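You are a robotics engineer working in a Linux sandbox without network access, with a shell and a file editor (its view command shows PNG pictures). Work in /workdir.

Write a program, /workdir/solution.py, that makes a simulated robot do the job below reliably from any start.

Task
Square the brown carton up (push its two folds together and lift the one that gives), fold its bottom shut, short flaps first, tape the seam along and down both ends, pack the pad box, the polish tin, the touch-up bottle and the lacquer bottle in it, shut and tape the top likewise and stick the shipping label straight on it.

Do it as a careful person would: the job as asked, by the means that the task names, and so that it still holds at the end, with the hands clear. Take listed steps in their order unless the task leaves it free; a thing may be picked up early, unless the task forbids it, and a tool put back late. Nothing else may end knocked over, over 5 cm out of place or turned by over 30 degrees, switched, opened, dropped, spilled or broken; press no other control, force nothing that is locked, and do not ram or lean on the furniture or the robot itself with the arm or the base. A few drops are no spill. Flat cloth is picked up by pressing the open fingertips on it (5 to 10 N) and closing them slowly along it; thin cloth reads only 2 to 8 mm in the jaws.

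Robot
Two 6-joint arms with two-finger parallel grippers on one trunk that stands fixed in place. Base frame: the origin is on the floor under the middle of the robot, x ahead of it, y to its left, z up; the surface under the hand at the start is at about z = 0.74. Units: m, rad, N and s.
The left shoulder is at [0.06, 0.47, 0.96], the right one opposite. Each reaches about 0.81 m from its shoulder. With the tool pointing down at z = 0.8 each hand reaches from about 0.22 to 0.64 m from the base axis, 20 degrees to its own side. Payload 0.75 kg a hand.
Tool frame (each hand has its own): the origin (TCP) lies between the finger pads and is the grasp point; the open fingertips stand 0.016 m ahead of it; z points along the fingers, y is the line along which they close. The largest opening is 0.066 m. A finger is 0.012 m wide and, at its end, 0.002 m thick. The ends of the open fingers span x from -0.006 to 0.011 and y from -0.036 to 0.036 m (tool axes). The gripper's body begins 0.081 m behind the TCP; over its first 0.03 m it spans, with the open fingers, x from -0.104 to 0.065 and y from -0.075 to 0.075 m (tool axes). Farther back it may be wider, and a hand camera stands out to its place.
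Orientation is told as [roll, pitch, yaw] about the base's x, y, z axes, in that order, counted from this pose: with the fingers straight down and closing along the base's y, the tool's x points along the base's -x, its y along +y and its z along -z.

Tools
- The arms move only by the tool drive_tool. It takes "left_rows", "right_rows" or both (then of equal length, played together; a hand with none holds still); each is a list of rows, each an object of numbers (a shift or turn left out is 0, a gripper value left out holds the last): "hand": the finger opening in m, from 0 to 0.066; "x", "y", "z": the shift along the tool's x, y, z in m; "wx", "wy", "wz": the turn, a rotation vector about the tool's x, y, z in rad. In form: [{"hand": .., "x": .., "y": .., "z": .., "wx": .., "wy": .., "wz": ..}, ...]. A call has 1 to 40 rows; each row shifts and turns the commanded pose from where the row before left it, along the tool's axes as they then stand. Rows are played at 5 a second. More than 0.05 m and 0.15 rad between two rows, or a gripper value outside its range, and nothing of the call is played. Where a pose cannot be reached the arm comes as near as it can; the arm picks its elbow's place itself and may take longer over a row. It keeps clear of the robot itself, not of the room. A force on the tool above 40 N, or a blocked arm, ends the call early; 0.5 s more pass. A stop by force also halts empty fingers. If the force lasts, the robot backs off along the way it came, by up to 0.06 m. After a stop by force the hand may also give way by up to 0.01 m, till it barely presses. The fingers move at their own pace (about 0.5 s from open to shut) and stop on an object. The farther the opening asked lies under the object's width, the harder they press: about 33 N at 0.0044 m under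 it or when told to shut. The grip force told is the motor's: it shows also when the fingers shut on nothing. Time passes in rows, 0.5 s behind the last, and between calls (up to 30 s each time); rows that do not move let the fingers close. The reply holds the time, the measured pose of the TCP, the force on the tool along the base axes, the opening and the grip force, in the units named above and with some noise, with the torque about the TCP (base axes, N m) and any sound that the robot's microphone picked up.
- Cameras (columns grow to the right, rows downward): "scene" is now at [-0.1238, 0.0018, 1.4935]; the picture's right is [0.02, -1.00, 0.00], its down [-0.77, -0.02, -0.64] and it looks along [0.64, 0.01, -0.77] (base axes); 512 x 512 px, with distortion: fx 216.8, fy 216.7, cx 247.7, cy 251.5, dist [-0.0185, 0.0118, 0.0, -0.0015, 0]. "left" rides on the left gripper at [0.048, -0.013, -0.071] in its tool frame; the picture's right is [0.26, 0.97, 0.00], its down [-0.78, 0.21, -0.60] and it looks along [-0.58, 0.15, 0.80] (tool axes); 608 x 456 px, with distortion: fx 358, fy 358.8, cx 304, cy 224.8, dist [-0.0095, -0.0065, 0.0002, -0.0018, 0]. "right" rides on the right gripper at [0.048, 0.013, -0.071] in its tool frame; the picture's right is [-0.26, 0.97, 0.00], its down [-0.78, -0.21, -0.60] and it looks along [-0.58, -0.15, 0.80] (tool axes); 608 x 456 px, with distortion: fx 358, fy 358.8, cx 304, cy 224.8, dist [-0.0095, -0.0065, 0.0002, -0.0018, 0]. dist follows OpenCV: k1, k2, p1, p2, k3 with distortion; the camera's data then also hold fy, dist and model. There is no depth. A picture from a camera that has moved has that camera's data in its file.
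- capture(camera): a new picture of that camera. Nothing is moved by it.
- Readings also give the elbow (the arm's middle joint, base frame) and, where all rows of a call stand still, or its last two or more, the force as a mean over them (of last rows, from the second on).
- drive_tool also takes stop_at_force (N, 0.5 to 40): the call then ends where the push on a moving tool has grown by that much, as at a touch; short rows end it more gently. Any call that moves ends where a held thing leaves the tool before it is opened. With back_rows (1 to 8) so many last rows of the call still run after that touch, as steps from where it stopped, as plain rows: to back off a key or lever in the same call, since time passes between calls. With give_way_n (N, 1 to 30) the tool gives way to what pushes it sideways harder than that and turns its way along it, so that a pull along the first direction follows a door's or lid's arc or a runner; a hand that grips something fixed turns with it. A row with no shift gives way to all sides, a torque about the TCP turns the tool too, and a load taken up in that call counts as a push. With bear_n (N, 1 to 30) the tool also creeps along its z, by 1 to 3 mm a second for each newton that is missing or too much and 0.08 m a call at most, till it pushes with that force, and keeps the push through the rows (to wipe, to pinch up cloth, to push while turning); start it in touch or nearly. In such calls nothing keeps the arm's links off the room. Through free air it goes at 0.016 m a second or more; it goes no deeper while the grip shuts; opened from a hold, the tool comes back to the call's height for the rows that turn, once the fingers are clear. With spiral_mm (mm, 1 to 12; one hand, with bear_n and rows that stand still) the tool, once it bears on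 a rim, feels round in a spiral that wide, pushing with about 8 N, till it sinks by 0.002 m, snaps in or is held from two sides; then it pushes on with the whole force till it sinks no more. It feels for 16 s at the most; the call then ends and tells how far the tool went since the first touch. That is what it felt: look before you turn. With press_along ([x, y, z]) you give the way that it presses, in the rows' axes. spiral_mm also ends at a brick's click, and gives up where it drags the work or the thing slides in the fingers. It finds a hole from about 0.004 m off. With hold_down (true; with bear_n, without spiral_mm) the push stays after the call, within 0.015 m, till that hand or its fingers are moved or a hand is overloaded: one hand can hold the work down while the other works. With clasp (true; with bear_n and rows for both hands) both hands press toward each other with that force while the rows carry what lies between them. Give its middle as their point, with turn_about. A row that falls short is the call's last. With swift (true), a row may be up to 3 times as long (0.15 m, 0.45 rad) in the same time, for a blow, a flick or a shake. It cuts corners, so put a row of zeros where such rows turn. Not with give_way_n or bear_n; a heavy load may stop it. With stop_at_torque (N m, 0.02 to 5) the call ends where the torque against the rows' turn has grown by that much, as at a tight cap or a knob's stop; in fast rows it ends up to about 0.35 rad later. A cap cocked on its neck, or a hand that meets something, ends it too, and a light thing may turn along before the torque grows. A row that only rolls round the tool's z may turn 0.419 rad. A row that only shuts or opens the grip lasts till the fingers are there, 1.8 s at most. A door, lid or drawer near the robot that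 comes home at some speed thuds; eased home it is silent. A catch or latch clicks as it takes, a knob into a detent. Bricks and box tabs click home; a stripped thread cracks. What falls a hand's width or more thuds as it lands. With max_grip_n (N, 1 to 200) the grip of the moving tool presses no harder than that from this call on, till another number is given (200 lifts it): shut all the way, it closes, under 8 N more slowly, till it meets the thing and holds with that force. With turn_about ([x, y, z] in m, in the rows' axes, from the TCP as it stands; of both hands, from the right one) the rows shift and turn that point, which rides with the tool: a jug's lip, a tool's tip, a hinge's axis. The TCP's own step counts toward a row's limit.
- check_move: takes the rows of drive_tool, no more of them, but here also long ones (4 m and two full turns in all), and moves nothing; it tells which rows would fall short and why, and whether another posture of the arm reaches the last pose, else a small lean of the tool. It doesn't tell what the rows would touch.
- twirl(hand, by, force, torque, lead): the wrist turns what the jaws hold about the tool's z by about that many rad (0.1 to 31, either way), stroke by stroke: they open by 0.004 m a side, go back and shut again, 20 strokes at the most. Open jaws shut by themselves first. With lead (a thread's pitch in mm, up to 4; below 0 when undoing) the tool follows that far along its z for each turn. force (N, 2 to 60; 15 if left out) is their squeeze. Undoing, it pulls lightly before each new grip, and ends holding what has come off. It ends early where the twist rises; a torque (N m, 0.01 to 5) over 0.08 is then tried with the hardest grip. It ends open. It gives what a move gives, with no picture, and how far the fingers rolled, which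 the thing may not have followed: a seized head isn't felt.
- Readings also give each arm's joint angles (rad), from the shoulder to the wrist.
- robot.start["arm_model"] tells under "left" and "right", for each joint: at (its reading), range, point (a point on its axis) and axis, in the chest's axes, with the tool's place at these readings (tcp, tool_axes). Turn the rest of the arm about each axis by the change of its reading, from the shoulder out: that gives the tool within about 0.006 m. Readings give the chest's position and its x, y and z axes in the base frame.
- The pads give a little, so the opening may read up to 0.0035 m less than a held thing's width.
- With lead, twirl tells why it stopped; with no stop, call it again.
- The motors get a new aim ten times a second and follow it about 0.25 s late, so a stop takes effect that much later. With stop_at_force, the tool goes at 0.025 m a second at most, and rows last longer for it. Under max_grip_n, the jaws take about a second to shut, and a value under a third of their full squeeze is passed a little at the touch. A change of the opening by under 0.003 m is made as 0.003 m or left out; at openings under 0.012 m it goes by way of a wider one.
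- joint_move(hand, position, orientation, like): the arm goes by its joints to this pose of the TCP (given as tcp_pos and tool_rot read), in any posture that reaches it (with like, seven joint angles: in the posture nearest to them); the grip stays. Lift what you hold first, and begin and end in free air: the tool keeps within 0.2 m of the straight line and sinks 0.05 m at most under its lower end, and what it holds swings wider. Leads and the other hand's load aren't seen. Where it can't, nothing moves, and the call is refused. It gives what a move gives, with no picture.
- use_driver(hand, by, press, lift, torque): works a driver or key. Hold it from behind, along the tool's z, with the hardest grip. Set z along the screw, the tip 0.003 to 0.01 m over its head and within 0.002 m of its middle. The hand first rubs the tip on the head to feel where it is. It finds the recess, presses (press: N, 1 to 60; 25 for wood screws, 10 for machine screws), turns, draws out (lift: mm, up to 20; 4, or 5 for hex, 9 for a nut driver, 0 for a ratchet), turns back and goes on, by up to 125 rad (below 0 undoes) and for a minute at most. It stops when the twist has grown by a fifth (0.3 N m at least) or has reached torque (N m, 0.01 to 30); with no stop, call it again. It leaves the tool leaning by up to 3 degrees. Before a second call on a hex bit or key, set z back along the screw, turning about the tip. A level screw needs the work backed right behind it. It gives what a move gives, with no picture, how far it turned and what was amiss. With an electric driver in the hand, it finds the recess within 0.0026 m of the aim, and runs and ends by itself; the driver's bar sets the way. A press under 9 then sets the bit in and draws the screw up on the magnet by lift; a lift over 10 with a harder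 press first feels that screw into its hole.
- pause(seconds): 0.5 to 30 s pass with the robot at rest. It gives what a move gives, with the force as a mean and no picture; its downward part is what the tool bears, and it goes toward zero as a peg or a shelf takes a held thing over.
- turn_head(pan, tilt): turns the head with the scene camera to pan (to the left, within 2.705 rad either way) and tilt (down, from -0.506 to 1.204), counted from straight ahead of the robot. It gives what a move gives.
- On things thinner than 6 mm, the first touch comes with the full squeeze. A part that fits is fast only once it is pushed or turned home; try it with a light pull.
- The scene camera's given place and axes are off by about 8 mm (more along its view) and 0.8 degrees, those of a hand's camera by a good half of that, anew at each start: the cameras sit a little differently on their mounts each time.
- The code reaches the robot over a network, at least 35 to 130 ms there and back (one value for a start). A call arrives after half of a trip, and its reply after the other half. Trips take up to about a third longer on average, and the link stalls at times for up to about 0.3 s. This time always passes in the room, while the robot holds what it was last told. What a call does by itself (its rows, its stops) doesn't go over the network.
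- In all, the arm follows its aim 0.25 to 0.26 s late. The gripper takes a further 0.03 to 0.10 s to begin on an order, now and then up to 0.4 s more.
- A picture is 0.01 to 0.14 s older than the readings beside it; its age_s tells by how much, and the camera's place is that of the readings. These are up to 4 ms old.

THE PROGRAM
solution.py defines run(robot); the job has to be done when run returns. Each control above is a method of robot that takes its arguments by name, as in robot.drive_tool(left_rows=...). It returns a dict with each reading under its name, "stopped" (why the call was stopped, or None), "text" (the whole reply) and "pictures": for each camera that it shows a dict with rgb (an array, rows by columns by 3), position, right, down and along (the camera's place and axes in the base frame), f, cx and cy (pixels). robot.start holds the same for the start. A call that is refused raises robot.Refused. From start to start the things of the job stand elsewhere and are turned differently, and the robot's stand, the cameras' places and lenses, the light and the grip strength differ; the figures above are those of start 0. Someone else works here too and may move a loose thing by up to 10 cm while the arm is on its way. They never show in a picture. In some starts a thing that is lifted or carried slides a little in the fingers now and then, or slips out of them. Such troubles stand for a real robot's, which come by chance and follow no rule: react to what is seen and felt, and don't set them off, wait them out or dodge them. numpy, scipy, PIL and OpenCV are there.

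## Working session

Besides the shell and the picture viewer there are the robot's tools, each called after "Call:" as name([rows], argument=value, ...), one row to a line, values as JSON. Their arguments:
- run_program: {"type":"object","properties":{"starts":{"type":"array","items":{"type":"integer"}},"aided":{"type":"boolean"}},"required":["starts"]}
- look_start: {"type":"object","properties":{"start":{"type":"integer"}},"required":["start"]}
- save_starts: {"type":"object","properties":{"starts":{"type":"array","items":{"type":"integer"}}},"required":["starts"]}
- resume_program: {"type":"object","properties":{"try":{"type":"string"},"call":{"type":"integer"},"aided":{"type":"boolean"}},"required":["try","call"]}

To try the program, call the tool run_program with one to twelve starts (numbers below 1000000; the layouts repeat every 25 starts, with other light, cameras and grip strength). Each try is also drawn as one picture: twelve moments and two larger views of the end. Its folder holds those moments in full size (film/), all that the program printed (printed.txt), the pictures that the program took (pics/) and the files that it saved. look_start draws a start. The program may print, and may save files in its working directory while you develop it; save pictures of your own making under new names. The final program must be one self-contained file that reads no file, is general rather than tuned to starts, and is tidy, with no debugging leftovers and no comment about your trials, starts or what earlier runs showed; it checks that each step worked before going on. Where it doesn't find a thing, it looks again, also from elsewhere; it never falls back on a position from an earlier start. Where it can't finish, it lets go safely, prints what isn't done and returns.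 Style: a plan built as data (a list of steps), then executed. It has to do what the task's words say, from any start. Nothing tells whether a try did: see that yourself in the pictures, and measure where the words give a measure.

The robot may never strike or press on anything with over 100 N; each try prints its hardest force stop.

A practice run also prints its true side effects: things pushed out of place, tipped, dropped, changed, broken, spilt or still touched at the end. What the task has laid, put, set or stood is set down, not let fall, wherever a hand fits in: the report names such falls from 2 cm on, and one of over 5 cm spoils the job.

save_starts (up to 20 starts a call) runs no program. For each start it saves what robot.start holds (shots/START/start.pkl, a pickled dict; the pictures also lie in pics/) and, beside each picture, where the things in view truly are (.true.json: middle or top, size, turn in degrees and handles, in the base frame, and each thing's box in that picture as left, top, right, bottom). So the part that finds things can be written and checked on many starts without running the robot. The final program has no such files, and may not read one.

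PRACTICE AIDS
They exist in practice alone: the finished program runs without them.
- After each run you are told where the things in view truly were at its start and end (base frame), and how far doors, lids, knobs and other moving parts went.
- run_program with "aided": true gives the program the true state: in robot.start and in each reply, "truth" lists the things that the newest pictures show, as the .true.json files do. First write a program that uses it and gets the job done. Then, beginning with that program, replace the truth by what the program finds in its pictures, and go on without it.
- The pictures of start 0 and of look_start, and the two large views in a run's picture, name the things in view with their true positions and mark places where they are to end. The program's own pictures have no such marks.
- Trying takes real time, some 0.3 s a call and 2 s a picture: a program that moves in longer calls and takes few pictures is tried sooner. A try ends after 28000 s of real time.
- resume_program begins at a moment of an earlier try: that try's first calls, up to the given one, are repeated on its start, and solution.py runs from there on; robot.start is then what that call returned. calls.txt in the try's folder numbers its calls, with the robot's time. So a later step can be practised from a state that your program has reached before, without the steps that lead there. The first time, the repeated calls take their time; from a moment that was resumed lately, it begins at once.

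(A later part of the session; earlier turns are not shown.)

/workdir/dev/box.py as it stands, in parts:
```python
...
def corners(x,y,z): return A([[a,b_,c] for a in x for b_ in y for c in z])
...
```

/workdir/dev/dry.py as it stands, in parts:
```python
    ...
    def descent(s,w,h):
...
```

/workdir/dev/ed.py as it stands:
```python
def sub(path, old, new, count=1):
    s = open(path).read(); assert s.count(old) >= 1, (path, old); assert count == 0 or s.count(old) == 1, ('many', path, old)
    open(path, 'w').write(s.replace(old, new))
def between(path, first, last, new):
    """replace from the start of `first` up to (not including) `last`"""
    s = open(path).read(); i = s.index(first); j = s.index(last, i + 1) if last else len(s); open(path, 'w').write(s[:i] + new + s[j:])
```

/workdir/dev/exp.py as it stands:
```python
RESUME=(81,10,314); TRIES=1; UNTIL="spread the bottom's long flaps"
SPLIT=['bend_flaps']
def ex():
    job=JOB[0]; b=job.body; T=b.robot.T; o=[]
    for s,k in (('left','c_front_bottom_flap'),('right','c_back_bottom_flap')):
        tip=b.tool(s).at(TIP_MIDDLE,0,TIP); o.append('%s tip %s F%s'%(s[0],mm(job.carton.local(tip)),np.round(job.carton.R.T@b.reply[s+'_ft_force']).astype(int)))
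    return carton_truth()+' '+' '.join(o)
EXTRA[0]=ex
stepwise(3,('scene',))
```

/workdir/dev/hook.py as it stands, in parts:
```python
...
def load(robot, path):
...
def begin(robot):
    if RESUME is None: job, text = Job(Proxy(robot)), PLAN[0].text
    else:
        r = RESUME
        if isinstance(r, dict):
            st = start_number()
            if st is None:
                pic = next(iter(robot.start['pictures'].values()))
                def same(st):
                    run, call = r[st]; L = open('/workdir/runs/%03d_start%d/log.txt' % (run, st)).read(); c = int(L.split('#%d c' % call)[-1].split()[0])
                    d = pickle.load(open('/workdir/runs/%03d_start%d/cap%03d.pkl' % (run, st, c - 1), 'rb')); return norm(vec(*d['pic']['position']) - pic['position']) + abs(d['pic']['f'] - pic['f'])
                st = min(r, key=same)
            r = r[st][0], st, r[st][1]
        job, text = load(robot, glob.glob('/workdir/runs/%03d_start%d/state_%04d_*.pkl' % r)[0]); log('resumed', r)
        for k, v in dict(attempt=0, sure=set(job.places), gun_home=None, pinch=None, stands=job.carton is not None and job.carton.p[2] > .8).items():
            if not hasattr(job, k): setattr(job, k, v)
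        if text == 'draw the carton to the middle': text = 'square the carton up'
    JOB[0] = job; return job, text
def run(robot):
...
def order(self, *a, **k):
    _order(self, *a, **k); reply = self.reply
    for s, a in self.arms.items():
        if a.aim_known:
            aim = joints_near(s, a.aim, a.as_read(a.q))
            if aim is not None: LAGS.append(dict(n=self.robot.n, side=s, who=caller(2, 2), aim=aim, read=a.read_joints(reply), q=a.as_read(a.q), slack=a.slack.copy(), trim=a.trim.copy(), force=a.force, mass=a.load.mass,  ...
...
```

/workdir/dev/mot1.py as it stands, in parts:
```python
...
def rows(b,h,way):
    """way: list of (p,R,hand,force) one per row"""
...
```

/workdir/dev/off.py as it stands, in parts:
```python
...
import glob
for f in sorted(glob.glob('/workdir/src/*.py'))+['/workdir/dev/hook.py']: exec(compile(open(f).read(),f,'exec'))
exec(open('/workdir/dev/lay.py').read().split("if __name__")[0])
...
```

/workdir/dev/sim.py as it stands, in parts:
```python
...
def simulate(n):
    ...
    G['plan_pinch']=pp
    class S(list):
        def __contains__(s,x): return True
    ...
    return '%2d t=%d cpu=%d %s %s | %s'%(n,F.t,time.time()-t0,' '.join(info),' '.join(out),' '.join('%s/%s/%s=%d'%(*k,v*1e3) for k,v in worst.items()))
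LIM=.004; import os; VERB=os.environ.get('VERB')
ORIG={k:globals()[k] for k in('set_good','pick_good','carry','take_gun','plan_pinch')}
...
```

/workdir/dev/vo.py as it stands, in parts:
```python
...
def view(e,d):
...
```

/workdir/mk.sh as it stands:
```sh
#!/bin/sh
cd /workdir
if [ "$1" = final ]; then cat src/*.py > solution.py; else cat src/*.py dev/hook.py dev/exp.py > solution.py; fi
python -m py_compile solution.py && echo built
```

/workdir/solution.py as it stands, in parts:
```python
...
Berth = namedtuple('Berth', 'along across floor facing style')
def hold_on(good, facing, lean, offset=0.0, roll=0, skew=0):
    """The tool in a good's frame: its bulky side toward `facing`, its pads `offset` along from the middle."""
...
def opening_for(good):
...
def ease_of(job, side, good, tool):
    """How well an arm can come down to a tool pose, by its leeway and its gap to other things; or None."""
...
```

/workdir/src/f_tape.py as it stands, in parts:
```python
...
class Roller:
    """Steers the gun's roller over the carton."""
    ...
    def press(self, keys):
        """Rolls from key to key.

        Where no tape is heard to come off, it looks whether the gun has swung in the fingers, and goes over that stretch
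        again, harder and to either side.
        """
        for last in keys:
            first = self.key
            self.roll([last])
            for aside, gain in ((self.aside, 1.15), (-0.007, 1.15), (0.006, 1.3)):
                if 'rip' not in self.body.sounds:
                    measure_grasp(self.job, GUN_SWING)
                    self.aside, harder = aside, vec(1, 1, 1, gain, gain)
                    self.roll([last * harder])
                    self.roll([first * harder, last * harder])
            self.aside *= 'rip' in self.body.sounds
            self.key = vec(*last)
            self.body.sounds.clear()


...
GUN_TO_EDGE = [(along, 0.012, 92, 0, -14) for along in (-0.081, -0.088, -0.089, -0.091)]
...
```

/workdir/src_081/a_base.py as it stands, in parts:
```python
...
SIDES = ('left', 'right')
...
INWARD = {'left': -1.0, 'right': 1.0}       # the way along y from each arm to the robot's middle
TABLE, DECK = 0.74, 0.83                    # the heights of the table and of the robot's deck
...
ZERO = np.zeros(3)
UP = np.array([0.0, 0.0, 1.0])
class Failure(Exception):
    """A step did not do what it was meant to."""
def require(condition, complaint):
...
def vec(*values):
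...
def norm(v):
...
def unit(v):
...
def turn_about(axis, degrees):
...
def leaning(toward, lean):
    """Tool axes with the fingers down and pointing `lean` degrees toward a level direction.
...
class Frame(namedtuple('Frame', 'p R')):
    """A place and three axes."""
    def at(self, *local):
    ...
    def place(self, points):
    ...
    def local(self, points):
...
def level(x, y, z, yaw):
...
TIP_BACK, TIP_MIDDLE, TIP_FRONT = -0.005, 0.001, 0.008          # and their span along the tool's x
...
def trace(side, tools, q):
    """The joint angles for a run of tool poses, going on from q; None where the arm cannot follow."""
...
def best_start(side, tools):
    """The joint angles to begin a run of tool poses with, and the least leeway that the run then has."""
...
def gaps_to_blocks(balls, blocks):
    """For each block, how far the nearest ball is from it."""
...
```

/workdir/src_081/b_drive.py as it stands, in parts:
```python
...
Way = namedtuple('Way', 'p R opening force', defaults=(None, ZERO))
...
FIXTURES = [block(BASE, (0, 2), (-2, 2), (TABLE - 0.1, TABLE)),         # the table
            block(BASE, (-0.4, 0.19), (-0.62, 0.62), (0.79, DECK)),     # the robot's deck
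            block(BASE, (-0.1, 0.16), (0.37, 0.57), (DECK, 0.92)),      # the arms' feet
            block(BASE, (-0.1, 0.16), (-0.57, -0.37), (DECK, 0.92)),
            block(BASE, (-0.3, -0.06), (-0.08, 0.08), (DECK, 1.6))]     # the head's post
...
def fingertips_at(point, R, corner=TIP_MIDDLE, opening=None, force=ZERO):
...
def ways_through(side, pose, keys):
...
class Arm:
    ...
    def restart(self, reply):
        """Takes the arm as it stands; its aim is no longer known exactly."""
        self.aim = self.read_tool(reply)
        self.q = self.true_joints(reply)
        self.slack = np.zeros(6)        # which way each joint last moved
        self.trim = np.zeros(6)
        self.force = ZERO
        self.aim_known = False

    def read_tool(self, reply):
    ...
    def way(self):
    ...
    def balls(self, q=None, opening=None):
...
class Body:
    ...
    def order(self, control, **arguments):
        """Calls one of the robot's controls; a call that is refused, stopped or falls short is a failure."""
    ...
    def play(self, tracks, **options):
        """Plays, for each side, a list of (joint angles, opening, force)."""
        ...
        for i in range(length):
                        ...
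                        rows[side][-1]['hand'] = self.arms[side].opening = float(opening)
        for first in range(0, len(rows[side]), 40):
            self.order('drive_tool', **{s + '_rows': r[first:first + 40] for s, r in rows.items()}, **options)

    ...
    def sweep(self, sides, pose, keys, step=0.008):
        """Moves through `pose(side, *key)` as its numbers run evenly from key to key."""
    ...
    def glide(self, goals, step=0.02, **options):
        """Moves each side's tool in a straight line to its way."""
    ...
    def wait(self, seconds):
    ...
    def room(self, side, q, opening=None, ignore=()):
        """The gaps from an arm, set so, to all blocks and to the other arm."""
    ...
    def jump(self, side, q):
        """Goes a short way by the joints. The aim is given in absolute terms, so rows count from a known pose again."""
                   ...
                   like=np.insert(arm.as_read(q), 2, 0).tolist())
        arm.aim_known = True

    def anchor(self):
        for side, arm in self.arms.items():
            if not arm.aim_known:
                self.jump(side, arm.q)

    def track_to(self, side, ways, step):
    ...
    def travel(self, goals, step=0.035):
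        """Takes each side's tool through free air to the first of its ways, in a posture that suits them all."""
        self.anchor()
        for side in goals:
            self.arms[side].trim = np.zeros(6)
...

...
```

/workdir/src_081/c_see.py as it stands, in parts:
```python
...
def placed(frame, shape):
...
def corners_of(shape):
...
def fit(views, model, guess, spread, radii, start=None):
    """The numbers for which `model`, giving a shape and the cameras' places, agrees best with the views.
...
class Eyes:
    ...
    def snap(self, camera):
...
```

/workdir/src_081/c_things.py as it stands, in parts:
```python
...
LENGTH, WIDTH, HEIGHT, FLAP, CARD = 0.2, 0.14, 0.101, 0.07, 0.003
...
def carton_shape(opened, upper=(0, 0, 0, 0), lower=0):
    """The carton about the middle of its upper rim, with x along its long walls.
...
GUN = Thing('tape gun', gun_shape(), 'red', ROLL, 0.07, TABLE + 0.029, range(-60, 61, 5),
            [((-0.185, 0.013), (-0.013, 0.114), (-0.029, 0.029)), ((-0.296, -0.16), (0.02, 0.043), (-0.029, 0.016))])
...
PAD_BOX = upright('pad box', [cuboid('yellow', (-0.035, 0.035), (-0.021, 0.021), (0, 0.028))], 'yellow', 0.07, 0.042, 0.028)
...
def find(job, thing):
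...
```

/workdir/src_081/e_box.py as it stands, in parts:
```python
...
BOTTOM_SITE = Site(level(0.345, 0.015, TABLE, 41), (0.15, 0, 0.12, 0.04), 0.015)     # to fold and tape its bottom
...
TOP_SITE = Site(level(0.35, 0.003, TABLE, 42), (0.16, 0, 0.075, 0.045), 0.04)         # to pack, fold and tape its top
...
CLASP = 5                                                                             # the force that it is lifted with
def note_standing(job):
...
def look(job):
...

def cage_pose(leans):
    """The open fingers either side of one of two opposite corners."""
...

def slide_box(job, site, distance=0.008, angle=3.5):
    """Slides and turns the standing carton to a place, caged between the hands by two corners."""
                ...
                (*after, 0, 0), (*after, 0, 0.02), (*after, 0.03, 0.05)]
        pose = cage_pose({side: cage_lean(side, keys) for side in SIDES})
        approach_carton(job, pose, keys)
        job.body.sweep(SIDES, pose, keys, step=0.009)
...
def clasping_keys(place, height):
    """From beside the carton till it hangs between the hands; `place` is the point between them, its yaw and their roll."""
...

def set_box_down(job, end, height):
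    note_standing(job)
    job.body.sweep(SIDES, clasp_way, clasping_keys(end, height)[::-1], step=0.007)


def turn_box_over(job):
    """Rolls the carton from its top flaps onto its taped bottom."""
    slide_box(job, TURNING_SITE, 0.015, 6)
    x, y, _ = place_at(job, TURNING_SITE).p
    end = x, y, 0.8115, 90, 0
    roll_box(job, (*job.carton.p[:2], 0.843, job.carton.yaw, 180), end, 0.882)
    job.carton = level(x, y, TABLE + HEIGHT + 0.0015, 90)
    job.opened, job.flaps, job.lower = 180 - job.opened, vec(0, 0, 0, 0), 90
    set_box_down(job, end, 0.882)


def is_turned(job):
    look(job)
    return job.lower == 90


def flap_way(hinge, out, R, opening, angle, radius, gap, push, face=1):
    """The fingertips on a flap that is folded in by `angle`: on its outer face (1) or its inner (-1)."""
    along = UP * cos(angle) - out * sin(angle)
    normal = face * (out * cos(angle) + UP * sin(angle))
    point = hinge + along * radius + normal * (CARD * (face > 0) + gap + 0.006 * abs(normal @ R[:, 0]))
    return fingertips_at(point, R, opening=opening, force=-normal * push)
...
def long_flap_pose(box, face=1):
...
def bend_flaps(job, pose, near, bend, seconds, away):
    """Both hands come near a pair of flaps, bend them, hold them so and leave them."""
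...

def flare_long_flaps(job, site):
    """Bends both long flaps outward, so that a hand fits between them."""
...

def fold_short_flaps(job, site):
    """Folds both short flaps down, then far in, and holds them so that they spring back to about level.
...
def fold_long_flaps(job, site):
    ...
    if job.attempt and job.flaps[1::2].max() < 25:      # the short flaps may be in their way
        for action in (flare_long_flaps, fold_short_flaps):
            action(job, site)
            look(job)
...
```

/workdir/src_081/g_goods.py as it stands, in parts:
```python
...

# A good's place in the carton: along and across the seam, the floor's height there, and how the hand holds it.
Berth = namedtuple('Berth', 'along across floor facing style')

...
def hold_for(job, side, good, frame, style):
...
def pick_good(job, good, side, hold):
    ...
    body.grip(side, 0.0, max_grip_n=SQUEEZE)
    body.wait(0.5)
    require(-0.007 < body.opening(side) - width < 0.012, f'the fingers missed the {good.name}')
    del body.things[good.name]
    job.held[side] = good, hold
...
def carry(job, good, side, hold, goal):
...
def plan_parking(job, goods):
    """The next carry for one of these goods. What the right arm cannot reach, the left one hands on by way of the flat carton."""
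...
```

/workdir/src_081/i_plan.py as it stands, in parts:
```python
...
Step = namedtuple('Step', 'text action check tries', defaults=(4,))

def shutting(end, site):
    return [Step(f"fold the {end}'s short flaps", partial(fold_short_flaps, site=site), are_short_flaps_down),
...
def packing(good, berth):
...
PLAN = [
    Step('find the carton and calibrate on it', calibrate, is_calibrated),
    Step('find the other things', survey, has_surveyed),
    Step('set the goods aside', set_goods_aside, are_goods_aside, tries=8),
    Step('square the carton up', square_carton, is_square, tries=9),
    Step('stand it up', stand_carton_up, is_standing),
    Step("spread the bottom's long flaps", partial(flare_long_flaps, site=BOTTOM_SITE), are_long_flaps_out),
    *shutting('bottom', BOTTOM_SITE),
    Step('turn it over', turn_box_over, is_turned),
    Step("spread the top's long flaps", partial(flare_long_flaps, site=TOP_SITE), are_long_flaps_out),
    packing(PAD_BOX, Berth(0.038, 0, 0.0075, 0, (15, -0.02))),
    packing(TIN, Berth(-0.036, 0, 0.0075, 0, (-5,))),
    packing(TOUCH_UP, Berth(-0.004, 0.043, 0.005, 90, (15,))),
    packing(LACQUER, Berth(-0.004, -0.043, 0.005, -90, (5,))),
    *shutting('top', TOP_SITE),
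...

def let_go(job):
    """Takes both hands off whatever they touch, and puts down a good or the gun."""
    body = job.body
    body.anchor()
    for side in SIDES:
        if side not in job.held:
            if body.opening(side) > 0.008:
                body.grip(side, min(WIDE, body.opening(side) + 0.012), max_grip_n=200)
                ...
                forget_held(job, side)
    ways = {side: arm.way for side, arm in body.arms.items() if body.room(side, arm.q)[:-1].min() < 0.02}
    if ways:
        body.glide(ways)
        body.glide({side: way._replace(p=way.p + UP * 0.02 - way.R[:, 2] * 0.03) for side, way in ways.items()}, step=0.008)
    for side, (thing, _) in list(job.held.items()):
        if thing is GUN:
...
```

```bash
cd /workdir && cat > /tmp/e2.py <<'EOF'
exec(open('dev/ed.py').read())
sub('src/f_tape.py','''            self.aside *= 'rip' in self.body.sounds
            self.key = vec(*last)
''','''            self.key, self.aside = vec(*last), self.aside if 'rip' in self.body.sounds else 0.0
''')
f='src/b_drive.py'
sub(f,'''        self.force = ZERO
        self.aim_known = False
''','''        self.force = ZERO
        self.rows = math.inf            # how many have been played since the aim was last known
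''')
sub(f,'''        for first in range(0, len(rows[side]), 40):
            self.order(''','''        for side in rows:
            self.arms[side].rows += len(rows[side])
        for first in range(0, len(rows[side]), 40):
            self.order(''')
sub(f,'''        arm.aim_known = True

    def anchor(self):
        for side, arm in self.arms.items():
            if not arm.aim_known:
                self.jump(side, arm.q)
''','''        arm.rows = 0

    def anchor(self, *free_sides):
        """Gives an arm its aim anew where that is lost, or where the arm is free and its rows' errors may have added up."""
        for side, arm in self.arms.items():
            if arm.rows == math.inf or (arm.rows > 250 and side in free_sides):
                self.jump(side, arm.q)
''')
sub(f,'''        self.anchor()
        for side in goals:''','''        self.anchor(*goals)
        for side in goals:''')
sub('dev/hook.py','if a.aim_known:','if a.rows < math.inf:')
sub('dev/hook.py',"        if text == 'draw the carton to the middle': text = 'square the carton up'\n","        for a in job.body.arms.values():\n            if not hasattr(a, 'rows'): a.rows = 999\n")
f='src/i_plan.py'
sub(f,'''def let_go(job):''','''def way_out(job, side):
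    """The way that takes a hand back along its fingers, or the tape gun's roller up and off the carton's end."""
    tool = job.body.tool(side)
    back = -0.03 * tool.R[:, 2]
    if side in job.held and job.held[side][0] is GUN:
        along = job.carton.local(tool.place(job.body.arms[side].load.point))[0]
        back = job.carton.R[:, 0] * np.sign(along) * 0.025 * (abs(along) > LENGTH / 2 - 0.015)
    return Way(tool.p + back + UP * 0.02, tool.R)


def let_go(job):''')
sub(f,'''    ways = {side: arm.way for side, arm in body.arms.items() if body.room(side, arm.q)[:-1].min() < 0.02}
    if ways:
        body.glide(ways)
        body.glide({side: way._replace(p=way.p + UP * 0.02 - way.R[:, 2] * 0.03) for side, way in ways.items()}, step=0.008)
''','''    touching = [side for side, arm in body.arms.items() if body.room(side, arm.q)[:-1].min() < 0.02]
    if touching:
        body.glide({side: Way(*body.tool(side)) for side in touching})
        body.glide({side: way_out(job, side) for side in touching}, step=0.008)
''')
f='src/g_goods.py'
sub(f,'''    body.wait(0.5)
    require(-0.007''','''    body.wait(0.5)
    job.sure.discard(good.name)
    require(-0.007''')
sub('src/i_plan.py','(15, -0.02)','(20, -0.02)')
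EOF
python /tmp/e2.py; grep -n "turn it over" -A22 runs/081_start5/log.txt | cut -c1-200
```

```text
158:## turn it over #465 c123 t=907
159-   fit #470 c126 confirm_carton sup 0.80 seen 425 [ 0.     0.001 -0.06 ]
160-   #471 c126 slide_box 0.36,-0.04,0.911,90,0.03,0.05 fb=90 kb=90 lb=90 lw=88 rb=90 mid(358 -37 861) c(287 -35 861) y-90 t90 | miss (-1 -2 2) (-2 0 1) op (57 58) 
161-   fit #476 c129 attempt sup 0.91 seen 540 [-0.002 -0.001 -0.454 88.358 92.725 85.56  85.306 86.018]
162-   LOOK #476 c129 (357 -42 912) y89.5 [88 93 86 85 86] | true fb=90 kb=90 lb=90 lw=88 rb=90 mid(358 -37 861) c(287 -35 861) y-90 t90
163-   fit #481 c132 confirm_carton sup 0.86 seen 388 [0.  0.  0.1]
164-   #482 c132 roll_box 0.357,-0.0422,0.882,89.5,180,0,5 fb=90 kb=90 lb=90 lw=88 rb=90 mid(358 -39 900) c(287 -38 899) y-89 t90 | miss (-2 -2 0) (1 -3 -2) op (66 66) 
165-   #483 c132 roll_box 0.36,-0.04,0.882,90,0,0,5 fb=90 kb=90 lb=90 lw=88 rb=90 mid(349 -34 851) c(414 -33 822) y-91 t66 | miss (0 -1 1) (0 -2 -1) op (66 66) 
166-   #484 c132 set_box_down 0.36,-0.04,0.842,90,0,0.035,0 fb=90 kb=90 lb=90 lw=88 rb=90 mid(272 -36 792) c(344 -35 792) y-91 t90 | miss (0 -2 1) (0 0 -1) op (66 66) 
167-   fit #489 c135 attempt sup 0.10 seen 496 [-0.007  0.005 -3.773 87.204  0.096 -8.517  3.294  0.453]
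168-   fit #489 c135 attempt sup 0.89 seen 318 [-0.001  0.003 -1.048 91.086  3.656  0.095  3.271  1.275]
169-   fit #489 c135 attempt sup 0.89 seen 318 [-0.001  0.003 -1.049 91.077  3.668  0.067  3.266  1.272]
170-   fit #489 c135 attempt sup 0.56 seen 287 [ -0.004  -0.015  -7.187  92.267   2.697 -45.      3.643 -21.305]
171-   fit #489 c135 attempt sup 0.37 seen 321 [  0.     -0.014   4.815  91.693  88.106 -45.     89.657 -22.732]
172-   fit #489 c135 attempt sup 0.66 seen 349 [-0.001  0.003 -0.99  91.113 87.136  0.096 89.589  1.311]
173-   fit #489 c135 attempt sup 0.40 seen 575 [-0.002  0.005 -7.188 94.795 88.526 42.064 91.481 25.054]
174-   fit #489 c135 attempt sup 0.28 seen 411 [ 0.     0.004  4.899 88.681 87.553 91.491 92.348 87.43 ]
175-   fit #494 c138 attempt sup 0.80 seen 334 [-0.    -0.001 -0.301 91.573  0.713 -0.685  3.466  2.652]
176-   LOOK #494 c138 (271 -41 842) y88.7 [92  1 -1  3  3] | true lb=90 lw=88 rb=90 mid(272 -36 792) c(344 -35 792) y-91 t90
177-## spread the top's long flaps #494 c138 t=964
178-   fit #499 c141 confirm_carton sup 0.74 seen 242 [-0.001 -0.002  0.637]
179-   > #500 left hand out of reach, approached as far as the arm can: row 4 (row 4: the arm would meet the robot's body; short by 0.008 m and 0.0 rad) | sweep<slide_box
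180-   #500 c141 slide_box 0.35,0.003,0.842,42,0.03,0.05 fb=90 lb=90 lw=88 rb=90 mid(272 -36 792) c(344 -35 792) y-91 t90 | miss (0 0 0) (0 0 0) op (57 58) 
```

```bash
cd /workdir && cat > /tmp/e3.py <<'EOF'
exec(open('dev/ed.py').read())
f='src/e_box.py'
between(f,'def cage_pose(leans):','def slide_box','''def cage_pose(leans, play):
    """The open fingers either side of one of two opposite corners."""
    def pose(side, x, y, z, yaw, lift, gap):
        box, sign = level(x, y, z, yaw), -INWARD[side]
        on_end = box.at(sign * (LENGTH / 2 + CARD + play), sign * (WIDTH / 2 + CARD - 0.028), lift - 0.0185)
        on_side = box.at(sign * (LENGTH / 2 + CARD - 0.046), sign * (WIDTH / 2 + CARD + 0.0025), lift - 0.0185)
        inward = np.cross(UP, unit(on_side - on_end))
        return fingertips_at((on_end + on_side) / 2 - inward * gap, leaning(inward, leans[side]), TIP_BACK, norm(on_side - on_end))
    return pose


def cage_lean(arm, keys):
    """The lean nearest to the usual one with which an arm can go through these keys, clear of the robot's deck."""
    def merit(lean):
        ways = ways_through(arm.side, cage_pose({arm.side: lean}, 0), keys)
        start, least = best_start(arm.side, ways)
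        gaps = [gaps_to_blocks(arm.balls(q), FIXTURES[1:2])[0] for q in trace(arm.side, ways, start)[::4]] if least > 0 else [0]
        return min(least, 0.15) + 15 * min(*gaps, 0.005)
    return max((35, 30, 40, 25, 45, 20), key=merit)


''')
sub(f,'''        pose = cage_pose({side: cage_lean(side, keys) for side in SIDES})
''','''        play = 0 if job.lower else 0.0025       # with both ends open it must not be squeezed
        pose = cage_pose({side: cage_lean(arm, keys) for side, arm in job.body.arms.items()}, play)
''')
between(f,'def set_box_down','def turn_box_over','''def set_box_down(job, end, height):
    """Lowers the clasped carton. Where it has slid or rolled between the fingers, the hands make up for that."""
    def slipped(across, up, angle, back=0.0):
        return placed(axis * Frame(ZERO, turn_about((1, 0, 0), back)) * Frame(vec(0, across, up), turn_about((1, 0, 0), angle)), shape)

    def rolling(back):
        return [(x, y, height, yaw, roll + angle, 0, CLASP) for angle in (0, back)]

    def can_roll(back):
        keys = rolling(1.1 * back) + clasping_keys((x, y, z, yaw, roll + 1.1 * back), height)[::-1]
        return all(trace(side, ways_through(side, clasp_way, keys), arm.q) for side, arm in job.body.arms.items())

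    x, y, z, yaw, roll = end
    axis, views = level(x, y, height, yaw), [job.eyes.snap(camera) for camera in ('scene', *SIDES)]
    shape = placed(level(x, y, z, yaw).inverse * job.carton, carton_shape(job.opened, job.flaps, job.lower))
    slip = max((fit(views, lambda v: (slipped(*v), [view.frame for view in views]), (0, 0, angle), (0.01, 0.01, 10),
                    (0.025, 0.015, 0.008, 0.004)) for angle in (0, -20, 20)), key=lambda result: result.support)
    if slip.support > 0.55 and norm(slip.values * (1, 1, 0.001)) > 0.01:
        back = next(filter(can_roll, np.linspace(-slip.values[2], 0, 6)), 0)
        job.body.sweep(SIDES, clasp_way, rolling(back))
        end = x, y, height + TABLE + 0.001 - corners_of(slipped(*slip.values, back))[:, 2].min(), yaw, roll + back
    note_standing(job)
    job.body.sweep(SIDES, clasp_way, clasping_keys(end, height)[::-1], step=0.007)


''')
between(f,'def flare_long_flaps','def fold_short_flaps','''def flare_long_flaps(job, site, flare):
    """Bends both long flaps outward, so that they spring back to about `flare` and a hand fits between them."""
    slide_box(job, site, *((0.015, 6) if job.flaps[1::2].min() < -15 else (0.008, 3.5)))
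    start = max(job.flaps[1::2].max(), 0)
    bend_flaps(job, long_flap_pose(job.carton, face=-1), near=[(start, 0.1, 0.02, 0), (start, 0.055, 0.02, 0)],
               bend=[(start, 0.055, 0.008, 0), (-25, 0.05, 0.003, 4), (-50, 0.043, 0, 5), (flare - 32, 0.038, 0, 5.5)], seconds=4,
               away=[(-45, 0.045, 0, 0), (-30, 0.055, 0.015, 0), (-25, 0.085, 0.04, 0)])
    job.flaps[1::2] = flare
    note_standing(job)


def are_long_flaps_out(job, flare):
    look(job)
    return job.flaps[1::2].max() < flare + 18


''')
sub(f,'''        for action in (flare_long_flaps, fold_short_flaps):
''','''        for action in (partial(flare_long_flaps, flare=-35), fold_short_flaps):
''')
sub(f,'def slide_box(job, site, distance=0.008, angle=3.5):','def slide_box(job, site, distance, angle):')
f='src/i_plan.py'
sub(f,'''def shutting(end, site):''','''def spreading(end, site, flare):
    return Step(f"spread the {end}'s long flaps", partial(flare_long_flaps, site=site, flare=flare),
                partial(are_long_flaps_out, flare=flare))


def shutting(end, site):''')
sub(f,'''    Step("spread the bottom's long flaps", partial(flare_long_flaps, site=BOTTOM_SITE), are_long_flaps_out),''','''    spreading('bottom', BOTTOM_SITE, -35),''')
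sub(f,'''    Step("spread the top's long flaps", partial(flare_long_flaps, site=TOP_SITE), are_long_flaps_out),''','''    spreading('top', TOP_SITE, -45),''')
EOF
python /tmp/e3.py; echo "TRIES = 5" > dev/exp.py; export OMP_NUM_THREADS=1 OPENBLAS_NUM_THREADS=1; sed -i "s/class S(list):/class S(list):/" dev/sim.py; time python dev/sim.py 0 3 5 10 17 21
```

```text
 0 t=652 cpu=9 tou:r9 pol:r9 pad:r19 lac:r39 FAIL 8tape_seam: the roller has slipped off the lid @tape_seam:181>lay_tape:165>roll:60 | 6fold_short/l/arm=3 6fold_short/r/arm=3
 3 t=747 cpu=8 pol:r29 tou:l19 tou:r19 pad:l12 pad:r29 lac:l39 lac:r19 FAIL 8tape_seam: the roller has slipped off the lid @tape_seam:181>lay_tape:165>roll:60 | 6fold_short/l/arm=3 6fold_short/r/arm=3
 5 t=684 cpu=8 lac:r9 pol:r9 pad:r39 tou:l9 tou:r9 FAIL 8tape_seam: the roller has slipped off the lid @tape_seam:181>lay_tape:165>roll:60 | 6fold_short/l/arm=3 6fold_short/r/arm=3
10 t=689 cpu=8 pad:r7 tou:r9 lac:r9 pol:l19 pol:r9 FAIL 8tape_seam: the roller has slipped off the lid @tape_seam:181>lay_tape:165>roll:60 | 2set_goods_/l/label=3 6fold_short/l/arm=3 6fold_short/r/arm=3
17 t=694 cpu=8 pol:r9 tou:r9 lac:r59 pad:l42 pad:r0 FAIL 8tape_seam: the roller has slipped off the lid @tape_seam:181>lay_tape:165>roll:60 | 6fold_short/l/arm=3 6fold_short/r/arm=3
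21 t=657 cpu=7 pad:r0 pol:r9 tou:r9 lac:r50 FAIL 8tape_seam: the roller has slipped off the lid @tape_seam:181>lay_tape:165>roll:60 | 6fold_short/l/arm=3 6fold_short/r/arm=3
real	0m27.116s
user	0m48.588s
sys	0m0.317s
```

```bash
cd /workdir && python - <<'EOF'
exec(open('dev/ed.py').read())
sub('dev/sim.py',"LIM=.004;","_req=require\ndef require(c,t): _req(c or 'roller' in t,t)\nLIM=.004;")
EOF
export OMP_NUM_THREADS=1 OPENBLAS_NUM_THREADS=1; time python dev/sim.py | cut -c1-260
```

```text
 0 t=1421 cpu=16 tou:r9 pol:r9 pad:r19 lac:r39 pinch25/0  | 6fold_short/l/arm=3 6fold_short/r/arm=3 8tape_seam/r/arm=3 15fold_short/l/arm=3 15fold_short/r/arm=3 17tape_seam/r/arm=3 18stick_labe/l/label=1
 1 t=1405 cpu=14 pol:r9 tou:r9 lac:r9 pad:r50 pinch25/0  | 6fold_short/l/arm=3 6fold_short/r/arm=3 8tape_seam/r/arm=3 15fold_short/l/arm=3 15fold_short/r/arm=3 17tape_seam/r/arm=3 18stick_labe/l/label=1
 2 t=1394 cpu=15 pol:r9 lac:r9 pad:r19 tou:r29 pinch25/0  | 6fold_short/l/arm=3 6fold_short/r/arm=3 8tape_seam/r/arm=3 15fold_short/l/arm=3 15fold_short/r/arm=3 17tape_seam/r/arm=3 18stick_labe/l/label=1
 3 t=1512 cpu=15 pol:r29 tou:l19 tou:r19 pad:l12 pad:r29 lac:l39 lac:r19 pinch25/0  | 6fold_short/l/arm=3 6fold_short/r/arm=3 8tape_seam/r/arm=3 15fold_short/l/arm=3 15fold_short/r/arm=3 17tape_seam/r/arm=3 18stick_labe/l/label=1
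 4 t=1445 cpu=15 pol:r9 lac:r9 tou:r19 pad:l50 pad:r19 pinch25/0  | 6fold_short/l/arm=3 6fold_short/r/arm=3 8tape_seam/r/arm=3 15fold_short/l/arm=3 15fold_short/r/arm=3 17tape_seam/r/arm=3 18stick_labe/l/label=1
 5 t=1446 cpu=15 lac:r9 pol:r9 pad:r39 tou:l9 tou:r9 pinch25/0  | 6fold_short/l/arm=3 6fold_short/r/arm=3 8tape_seam/r/arm=3 15fold_short/l/arm=3 15fold_short/r/arm=3 17tape_seam/r/arm=3 18stick_labe/l/label=1
 6 t=1412 cpu=17 pol:r9 tou:r9 lac:r9 pad:r30 pinch25/0  | 6fold_short/l/arm=3 6fold_short/r/arm=3 8tape_seam/r/arm=3 15fold_short/l/arm=3 15fold_short/r/arm=3 17tape_seam/r/arm=3 18stick_labe/l/label=1
 7 t=1444 cpu=16 pol:r9 tou:r9 pad:r18 lac:l29 lac:r9 pinch25/0  | 6fold_short/l/arm=3 6fold_short/r/arm=3 8tape_seam/r/arm=3 15fold_short/l/arm=3 15fold_short/r/arm=3 17tape_seam/r/arm=3 18stick_labe/l/label=1
 8 t=1442 cpu=16 pad:r39 tou:r9 pol:r29 lac:l39 lac:r9 pinch25/0  | 6fold_short/l/arm=3 6fold_short/r/arm=3 8tape_seam/r/arm=3 15fold_short/l/arm=3 15fold_short/r/arm=3 17tape_seam/r/arm=3 18stick_labe/l/label=1
 9 t=1395 cpu=15 pad:r0 lac:r9 pol:r9 tou:r19 pinch25/0  | 6fold_short/l/arm=3 6fold_short/r/arm=3 8tape_seam/r/arm=3 9turn_box_o/l/tape g=2 15fold_short/l/arm=3 15fold_short/r/arm=3 17tape_seam/r/arm=3 18stick_labe/l/label=1
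10 t=1452 cpu=17 pad:r7 tou:r9 lac:r9 pol:l19 pol:r9 pinch25/0  | 2set_goods_/l/label=3 6fold_short/l/arm=3 6fold_short/r/arm=3 8tape_seam/r/arm=3 15fold_short/l/arm=3 15fold_short/r/arm=3 17tape_seam/r/arm=3 18stick_labe/l/label=1
11 t=1384 cpu=15 tou:r9 lac:r9 pol:r19 pad:r30 pinch25/0  | 6fold_short/l/arm=3 6fold_short/r/arm=3 8tape_seam/r/arm=3 9turn_box_o/l/tape g=2 15fold_short/l/arm=3 15fold_short/r/arm=3 17tape_seam/r/arm=3 18stick_labe/l/label=1
12 t=1378 cpu=14 pol:r9 lac:r9 tou:r9 pad:r19 pinch25/0  | 6fold_short/l/arm=3 6fold_short/r/arm=3 8tape_seam/r/arm=3 15fold_short/l/arm=3 15fold_short/r/arm=3 17tape_seam/r/arm=3 18stick_labe/l/label=1
13 t=1456 cpu=15 pad:r0 pol:r9 lac:r19 tou:l9 tou:r19 pinch25/0  | 6fold_short/l/arm=3 6fold_short/r/arm=3 8tape_seam/r/arm=3 15fold_short/l/arm=3 15fold_short/r/arm=3 17tape_seam/r/arm=3 18stick_labe/l/label=1
14 t=840 cpu=10 lac:r9 pad:r0 tou:r9 pol:r9 pad:r0 FAIL 11pack: the pad box is out of reach @pack:187>require:57 | 6fold_short/l/arm=3 6fold_short/r/arm=3 8tape_seam/r/arm=3 9turn_box_o/l/tape g=2
15 t=1425 cpu=15 lac:r9 pol:r19 pad:r29 tou:r39 pinch25/0  | 6fold_short/l/arm=3 6fold_short/r/arm=3 8tape_seam/r/arm=3 15fold_short/l/arm=3 15fold_short/r/arm=3 17tape_seam/r/arm=3 18stick_labe/l/label=1
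16 t=1443 cpu=15 pad:r0 tou:r29 lac:r39 pol:l39 pol:r19 pinch25/0  | 2set_goods_/l/label=3 6fold_short/l/arm=3 6fold_short/r/arm=3 8tape_seam/r/arm=3 15fold_short/l/arm=3 15fold_short/r/arm=3 17tape_seam/r/arm=3 18stick_labe/l/label=1
17 t=1454 cpu=15 pol:r9 tou:r9 lac:r59 pad:l42 pad:r0 pinch25/0  | 6fold_short/l/arm=3 6fold_short/r/arm=3 8tape_seam/r/arm=3 15fold_short/l/arm=3 15fold_short/r/arm=3 17tape_seam/r/arm=3 18stick_labe/l/label=1
18 t=1399 cpu=17 pad:r0 tou:r9 lac:r9 pol:r9 pinch32/-12  | 6fold_short/l/arm=3 6fold_short/r/arm=3 8tape_seam/r/arm=3 15fold_short/l/arm=3 15fold_short/r/arm=3 17tape_seam/r/arm=3 18stick_labe/l/label=0
19 t=1431 cpu=14 pol:r9 pad:r19 lac:r19 tou:l9 tou:r9 pinch25/0  | 6fold_short/l/arm=3 6fold_short/r/arm=3 8tape_seam/r/arm=3 15fold_short/l/arm=3 15fold_short/r/arm=3 17tape_seam/r/arm=3 18stick_labe/l/label=1
20 t=1425 cpu=16 pol:r9 lac:r9 pad:r9 tou:r29 pinch25/0  | 6fold_short/l/arm=3 6fold_short/r/arm=3 8tape_seam/r/arm=3 15fold_short/l/arm=3 15fold_short/r/arm=3 17tape_seam/r/arm=3 18stick_labe/l/label=1
21 t=1411 cpu=15 pad:r0 pol:r9 tou:r9 lac:r50 pinch25/0  | 6fold_short/l/arm=3 6fold_short/r/arm=3 8tape_seam/r/arm=3 15fold_short/l/arm=3 15fold_short/r/arm=3 17tape_seam/r/arm=3 18stick_labe/l/label=1
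22 t=846 cpu=9 tou:r9 pad:r0 lac:r19 pol:r29 pad:r0 FAIL 11pack: the pad box is out of reach @pack:187>require:57 | 6fold_short/l/arm=3 6fold_short/r/arm=3 8tape_seam/r/arm=3 9turn_box_o/l/tape g=2
23 t=881 cpu=10 tou:r9 pad:r0 lac:r9 pol:l9 pol:r9 pad:r0 FAIL 11pack: the pad box is out of reach @pack:187>require:57 | 6fold_short/l/arm=3 6fold_short/r/arm=3 8tape_seam/r/arm=3
24 t=1434 cpu=15 pad:r0 tou:r9 lac:r9 pol:l19 pol:r9 pinch25/0  | 6fold_short/l/arm=3 6fold_short/r/arm=3 8tape_seam/r/arm=3 15fold_short/l/arm=3 15fold_short/r/arm=3 17tape_seam/r/arm=3 18stick_labe/l/label=1
real	3m15.522s
user	6m14.953s
sys	0m0.508s
```

```bash
cd /workdir && cat > /tmp/t1.py <<'EOF'
import sys
src=open('/workdir/dev/sim.py').read().split("if __name__=='__main__'")[0]
exec(src)
_pack=pack
def pack(job,good,berth):
    print({k:(np.round(v.p[:2],3),round(v.yaw)) for k,v in job.places.items()})
    for st in ((20,-.02),(17,-.02),(15,-.02)):
        for facing in (0,180):
            tool=job.places[good.name]*hold_on(good,facing,*st); ways=descent('right',Way(*tool),.06,1); s,l=best_start('right',ways)
            if s is None: print(st,facing,'none'); continue
            tr=trace('right',ways,s); print(st,facing,round(l,3),np.round(np.min([job.body.room('right',q,opening_for(good),[good.name]) for q in tr[::-4]],0),3),np.round(tr[-1],2),ease_of(job,'right',good,tool))
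    print(list(job.body.things)); raise Failure('x')
PLAN[11]=packing(PAD_BOX,Berth(0.038, 0, 0.0075, 0, (20, -0.02)))
for n in (14,23): simulate(n)
EOF
export OMP_NUM_THREADS=1 OPENBLAS_NUM_THREADS=1; python /tmp/t1.py | cut -c1-330
```

```text
{'tape gun': (array([0.549, 0.288]), 2), 'label': (array([0.576, 0.19 ]), 0), 'pad box': (array([ 0.41, -0.55]), -13), 'polish tin': (array([ 0.41, -0.67]), -15), 'touch-up bottle': (array([ 0.5 , -0.61]), -33), 'lacquer bottle': (array([ 0.5 , -0.49]), -33)}
(20, -0.02) 0 0.633 [0.012 0.097 0.825 0.116 0.385 0.275 0.296 0.617 0.631 0.075 0.079 0.049 0.729 0.762 0.574] [-0.22  0.3   2.42 -0.    0.07  0.  ] None
(20, -0.02) 180 none
(17, -0.02) 0 0.684 [0.012 0.103 0.825 0.123 0.387 0.268 0.298 0.617 0.631 0.072 0.073 0.049 0.73  0.764 0.574] [-0.22  0.3   2.38  0.    0.16 -0.  ] 1.05
(17, -0.02) 180 none
(15, -0.02) 0 0.718 [0.012 0.107 0.826 0.127 0.388 0.263 0.299 0.616 0.631 0.07  0.069 0.048 0.731 0.765 0.574] [-0.22  0.31  2.36  0.    0.21 -0.  ] 1.05
(15, -0.02) 180 none
['backdrop', 'carton', 'label', 'lacquer bottle', 'pad box', 'touch-up bottle', 'polish tin', 'tape gun']
{'tape gun': (array([0.549, 0.338]), 2), 'label': (array([0.576, 0.24 ]), 0), 'pad box': (array([ 0.41, -0.55]), 167), 'polish tin': (array([ 0.41, -0.67]), 30), 'touch-up bottle': (array([ 0.5 , -0.49]), 12), 'lacquer bottle': (array([ 0.5 , -0.61]), -78)}
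(20, -0.02) 0 none
(20, -0.02) 180 0.633 [0.012 0.097 0.825 0.116 0.385 0.275 0.296 0.665 0.68  0.079 0.075 0.058 0.778 0.812 0.573] [-0.22  0.3   2.42 -0.    0.07  0.  ] None
(17, -0.02) 0 none
(17, -0.02) 180 0.684 [0.012 0.103 0.825 0.123 0.387 0.268 0.298 0.664 0.68  0.074 0.069 0.058 0.78  0.814 0.573] [-0.22  0.3   2.38 -0.    0.16  0.  ] 1.05
(15, -0.02) 0 none
(15, -0.02) 180 0.718 [0.012 0.107 0.826 0.127 0.388 0.263 0.299 0.664 0.68  0.071 0.065 0.057 0.781 0.815 0.573] [-0.22  0.31  2.36 -0.    0.21  0.  ] 1.05
['backdrop', 'carton', 'label', 'touch-up bottle', 'pad box', 'lacquer bottle', 'polish tin', 'tape gun']
```

```bash
cd /workdir && cat > /tmp/e4.py <<'EOF'
exec(open('dev/ed.py').read())
f='src/g_goods.py'
sub(f,'''# A good's place in the carton: along and across the seam, the floor's height there, and how the hand holds it.
Berth = namedtuple('Berth', 'along across floor facing style')''','''# A good's place in the carton: along and across the seam, the floor's height there, and how the hand may hold it.
Berth = namedtuple('Berth', 'along across floor facing styles')''')
sub(f,'''    body = job.body
    if not hold_for(job, 'right', good, find(job, good), berth.style):
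        carry(job, *plan_parking(job, [good]))
    hold = hold_for(job, 'right', good, job.places[good.name], berth.style)
    require(hold,''','''    def best_hold():
        return next(filter(None, (hold_for(job, 'right', good, job.places[good.name], style) for style in berth.styles)), None)

    body = job.body
    find(job, good)
    if not best_hold():
        carry(job, *plan_parking(job, [good]))
    hold = best_hold()
    require(hold,''')
f='src/i_plan.py'
sub(f,'(20, -0.02))','[(20, -0.02), (17, -0.023), (23, -0.018)])')
sub(f,'0, (-5,))','0, [(-5,), (0,)])')
sub(f,'90, (15,))','90, [(15,), (10,)])')
sub(f,'-90, (5,))','-90, [(5,), (10,)])')
EOF
python /tmp/e4.py; export OMP_NUM_THREADS=1 OPENBLAS_NUM_THREADS=1; time python dev/sim.py 14 22 23 1 | cut -c1-160; ls runs/081_start5/state_* | tail -4; ls runs/081_start10/state_* | tail -3
```

```text
14 t=1394 cpu=15 lac:r9 pad:r0 tou:r9 pol:r9 pinch25/0  | 6fold_short/l/arm=3 6fold_short/r/arm=3 8tape_seam/r/arm=3 9turn_box_o/l/tape g=2 15fold_short/l/arm=3
22 t=1399 cpu=14 tou:r9 pad:r0 lac:r19 pol:r29 pinch25/0  | 6fold_short/l/arm=3 6fold_short/r/arm=3 8tape_seam/r/arm=3 9turn_box_o/l/tape g=2 15fold_short/l/arm
23 t=1438 cpu=15 tou:r9 pad:r0 lac:r9 pol:l9 pol:r9 pinch25/0  | 6fold_short/l/arm=3 6fold_short/r/arm=3 8tape_seam/r/arm=3 15fold_short/l/arm=3 15fold_short/r/
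 1 t=1405 cpu=14 pol:r9 tou:r9 lac:r9 pad:r50 pinch25/0  | 6fold_short/l/arm=3 6fold_short/r/arm=3 8tape_seam/r/arm=3 15fold_short/l/arm=3 15fold_short/r/arm=3 
runs/081_start5/state_0369_278801352.pkl
runs/081_start5/state_0384_276301322.pkl
runs/081_start5/state_0465_465201329.pkl
runs/081_start5/state_0494_204101995.pkl
runs/081_start10/state_0228_301006575.pkl
runs/081_start10/state_0287_297102037.pkl
runs/081_start10/state_0314_306602027.pkl
real	0m30.954s
user	0m59.914s
sys	0m0.128s
```

```bash
cd /workdir
echo 'RESUME=(81,5,465); TRIES=2; UNTIL="spread the top'"'"'s long flaps"' > dev/exp.py; cat dev/exp.py; ./mk.sh
```

```text
RESUME=(81,5,465); TRIES=2; UNTIL="spread the top's long flaps"
built
```

Call:
resume_program(try="081_start5", call=465, aided=true)

```text
start 5: the program ran to its end; ended at 1021 s after 62 calls; force stops 0; side effects: none; picture: runs/083_start5/film.png
truly, at the start (base frame, m): brown carton middle [0.362, 0.088, 0.742], turned -111.0 degrees; pad box middle [0.567, 0.01, 0.754], turned -117.0 degrees; brown carton inside top [0.32, 0.104, 0.813], turned -111.0 degrees; polish tin middle [0.484, -0.112, 0.753], turned -166.0 degrees; touch-up bottle middle [0.558, 0.118, 0.777], turned 62.0 degrees; lacquer bottle middle [0.498, -0.198, 0.777], turned -92.0 degrees; shipping label middle [0.544, 0.239, 0.815], turned -92.0 degrees; brown carton back wall middle [0.312, -0.042, 0.751], turned to 178.0 degrees (shut 90.0, open 0.0); brown carton back top flap middle [0.393, -0.073, 0.751], turned to 0.0 degrees (shut 90.0, open 0.0); brown carton back bottom flap middle [0.231, -0.011, 0.751], turned to 0.0 degrees (shut 90.0, open 0.0); brown carton front top flap middle [0.443, 0.057, 0.742], turned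 to 0.0 degrees (shut 90.0, open 0.0); brown carton left wall middle [0.373, 0.116, 0.748], turned to 2.0 degrees (shut 90.0, open 0.0); brown carton left top flap middle [0.45, 0.087, 0.748], turned to 0.0 degrees (shut 90.0, open 0.0); brown carton left bottom flap middle [0.296, 0.146, 0.748], turned to 0.0 degrees (shut 90.0, open 0.0); brown carton front bottom flap middle [0.281, 0.119, 0.742], turned to 0.0 degrees (shut 90.0, open 0.0); red tape gun middle [0.407, 0.384, 0.769], turned 2.0 degrees
truly, at the end (base frame, m): brown carton middle [0.398, -0.046, 0.792], turned -137.0 degrees; pad box middle [0.504, -0.604, 0.754], turned -177.0 degrees; brown carton inside top [0.349, 0.007, 0.748], turned -137.0 degrees; polish tin middle [0.41, -0.543, 0.753], turned 152.0 degrees; touch-up bottle middle [0.411, -0.663, 0.777], turned -44.0 degrees; lacquer bottle middle [0.502, -0.483, 0.777], turned -126.0 degrees; shipping label middle [0.544, 0.239, 0.815], turned -92.0 degrees; brown carton right top flap middle [0.273, -0.063, 0.875], turned to 0.0 degrees (shut 90.0, open 0.0); brown carton back top flap middle [0.28, 0.077, 0.867], turned to -48.0 degrees (shut 90.0, open 0.0); brown carton front top flap middle [0.417, -0.066, 0.865], turned to -51.8 degrees (shut 90.0, open 0.0); brown carton left top flap middle [0.422, 0.075, 0.875], turned to 0.3 degrees (shut 90.0, open 0.0); brown carton right wall middle [0.273, -0.063, 0.792], turned to 88.2 degrees (shut 90.0, open 0.0); brown carton back wall middle [0.298, 0.057, 0.792], turned to 91.8 degrees (shut 90.0, open 0.0); brown carton left wall middle [0.423, 0.075, 0.792], turned to 88.2 degrees (shut 90.0, open 0.0); brown carton right bottom flap middle [0.298, -0.038, 0.746], turned to 89.9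 degrees (shut 90.0, open 0.0); brown carton back bottom flap middle [0.322, 0.031, 0.742], turned to 90.2 degrees (shut 90.0, open 0.0)
truly, parts that move: brown carton back wall turns from 90 (shut) to 0 (open) degrees: 178 at the start, 45 to 178 on the way, 91.8 at the end; brown carton back top flap turns from 90 (shut) to 0 (open) degrees: 0 at the start, -85.1 to 3.2 on the way, -48 at the end; brown carton back bottom flap turns from 90 (shut) to 0 (open) degrees: 0 at the start, -87.9 to 90.4 on the way, 90.2 at the end; brown carton front top flap turns from 90 (shut) to 0 (open) degrees: 0 at the start, -91.6 to 2 on the way, -51.8 at the end; brown carton left wall turns from 90 (shut) to 0 (open) degrees: 2 at the start, 2 to 135 on the way, 88.2 at the end; brown carton left top flap turns from 90 (shut) to 0 (open) degrees: 0 at the start, 0 to 0.3 on the way, 0.3 at the end; brown carton left bottom flap turns from 90 (shut) to 0 (open) degrees: 0 at the start, 0 to 148.9 on the way, 89.9 at the end; brown carton front bottom flap turns from 90 (shut) to 0 (open) degrees: 0 at the start, -84.8 to 90.3 on the way, 90.2 at the end
done
```

```bash
cd /workdir && cut -c1-200 runs/083_start5/log.txt
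```

```text
resumed (81, 5, 465)
## turn it over #465 c0 t=907
   fit #472 c3 confirm_carton sup 0.81 seen 427 [-0.     0.     0.128]
   #473 c3 slide_box 0.36,-0.04,0.911,90,0.03,0.05 fb=90 kb=90 lb=90 lw=88 rb=90 mid(358 -35 861) c(287 -33 861) y-90 t90 | miss (0 0 1) (-2 0 1) op (57 58) 
   fit #478 c6 attempt sup 0.90 seen 543 [-0.001 -0.001 -1.061 88.359 92.349 85.513 85.185 86.289]
   LOOK #478 c6 (357 -41 912) y88.9 [88 92 86 85 86] | true fb=90 kb=90 lb=90 lw=88 rb=90 mid(358 -35 861) c(287 -33 861) y-90 t90
   fit #483 c9 confirm_carton sup 0.92 seen 390 [0.    0.    0.278]
   #484 c9 roll_box 0.357,-0.0411,0.882,88.9,180,0,5 fb=90 kb=90 lb=90 lw=88 rb=90 mid(358 -37 900) c(286 -35 899) y-89 t90 | miss (-2 -1 0) (2 -1 -2) op (66 66) 
   #485 c9 roll_box 0.36,-0.04,0.882,90,0,0,5 fb=90 kb=90 lb=90 lw=88 rb=90 mid(362 -34 863) c(433 -32 863) y-91 t90 | miss (2 0 0) (0 1 -1) op (66 66) 
   MOVED #485-486 c [0.433, -0.032, 0.863] -91.0 -> [0.418, -0.032, 0.827] -91.0 tilt 69 wait<set_box_down<turn_box_over
   fit #489 c12 set_box_down sup 0.79 seen 511 [ 0.005 -0.014 20.513]
   fit #489 c12 set_box_down sup 0.18 seen 409 [  0.004  -0.003 -15.85 ]
   fit #489 c12 set_box_down sup 0.82 seen 497 [ 0.006 -0.014 21.452]
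   #490 c12 set_box_down 0.36,-0.04,0.882,90,-4.29,0,5 lw=88 mid(353 -33 851) c(421 -31 829) y-91 t72 | miss (1 -1 1) (1 0 -1) op (66 66) 
   #491 c12 set_box_down 0.36,-0.04,0.876,90,-4.29,0.035,0 lw=88 mid(346 -33 792) c(418 -31 792) y-90 t90 | miss (0 -1 2) (0 1 0) op (66 66) 
   fit #496 c15 attempt sup 0.88 seen 488 [ 0.001  0.    -0.757 91.659  0.261  1.441  3.027  1.552]
   LOOK #496 c15 (344 -39 842) y89.2 [92  0  1  3  2] | true lb=90 lw=88 rb=90 mid(346 -33 792) c(418 -31 792) y-90 t90
## spread the top's long flaps #496 c15 t=964
   fit #501 c18 confirm_carton sup 0.69 seen 442 [0.    0.001 0.156]
   #503 c18 slide_box 0.35,0.003,0.842,42,0.03,0.05 fb=90 lb=89 lw=88 rb=89 mid(348 7 792) c(398 -44 792) y-137 t90 | miss (0 -1 1) (-1 1 0) op (55 55) 
   fit #510 c21 attempt sup 0.79 seen 558 [-0.001 -0.001  0.367 92.122  1.323  0.352 -1.307  2.679]
   LOOK #510 c21 (346 1 842) y42.4 [92  1  0 -1  3] | true kb=90 lw=88 rb=89 mid(348 7 792) c(398 -44 792) y-137 t90
   fit #515 c24 confirm_carton sup 0.70 seen 294 [-0.001  0.002 -0.265]
   #516 c24 bend_flaps 2.68,0.055,0.02,0 fb=90 lb=89 lw=88 mid(348 7 792) c(398 -44 792) y-137 t90 | miss (0 -2 3) (-1 1 4) op (66 66) 
   #520 c24 bend_flaps -77,0.038,0,5.5 fb=90 ft=-89 kt=-84 lb=89 lw=88 mid(348 6 792) c(399 -45 792) y-137 t90 | miss (0 3 -3) (2 -2 -4) op (66 66) 
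   #521 c24 bend_flaps wait fb=90 ft=-91 kt=-85 lb=89 lw=88 mid(348 6 792) c(399 -45 792) y-137 t90 | miss (0 3 -4) (2 -3 -7) op (66 66) 
   #522 c24 bend_flaps -25,0.085,0.04,0 fb=90 ft=-51 kt=-48 lb=89 lw=88 mid(348 6 792) c(398 -46 792) y-137 t90 | miss (-2 2 -4) (3 -6 -5) op (66 66) 
   fit #527 c27 attempt sup 0.87 seen 495 [  0.002   0.002  -0.383  92.054   1.014 -48.279   1.16  -52.022]
   LOOK #527 c27 (346 0 842) y42.0 [ 92   1 -48   1 -52] | true ft=-51 kb=90 kt=-48 lw=88 rb=89 mid(348 6 792) c(398 -46 792) y-137 t90
## end #527 c27 t=1021
```

```bash
cd /workdir && echo "TRIES = 5" > dev/exp.py && ./mk.sh && cp -r src src_084
```

```text
built
```

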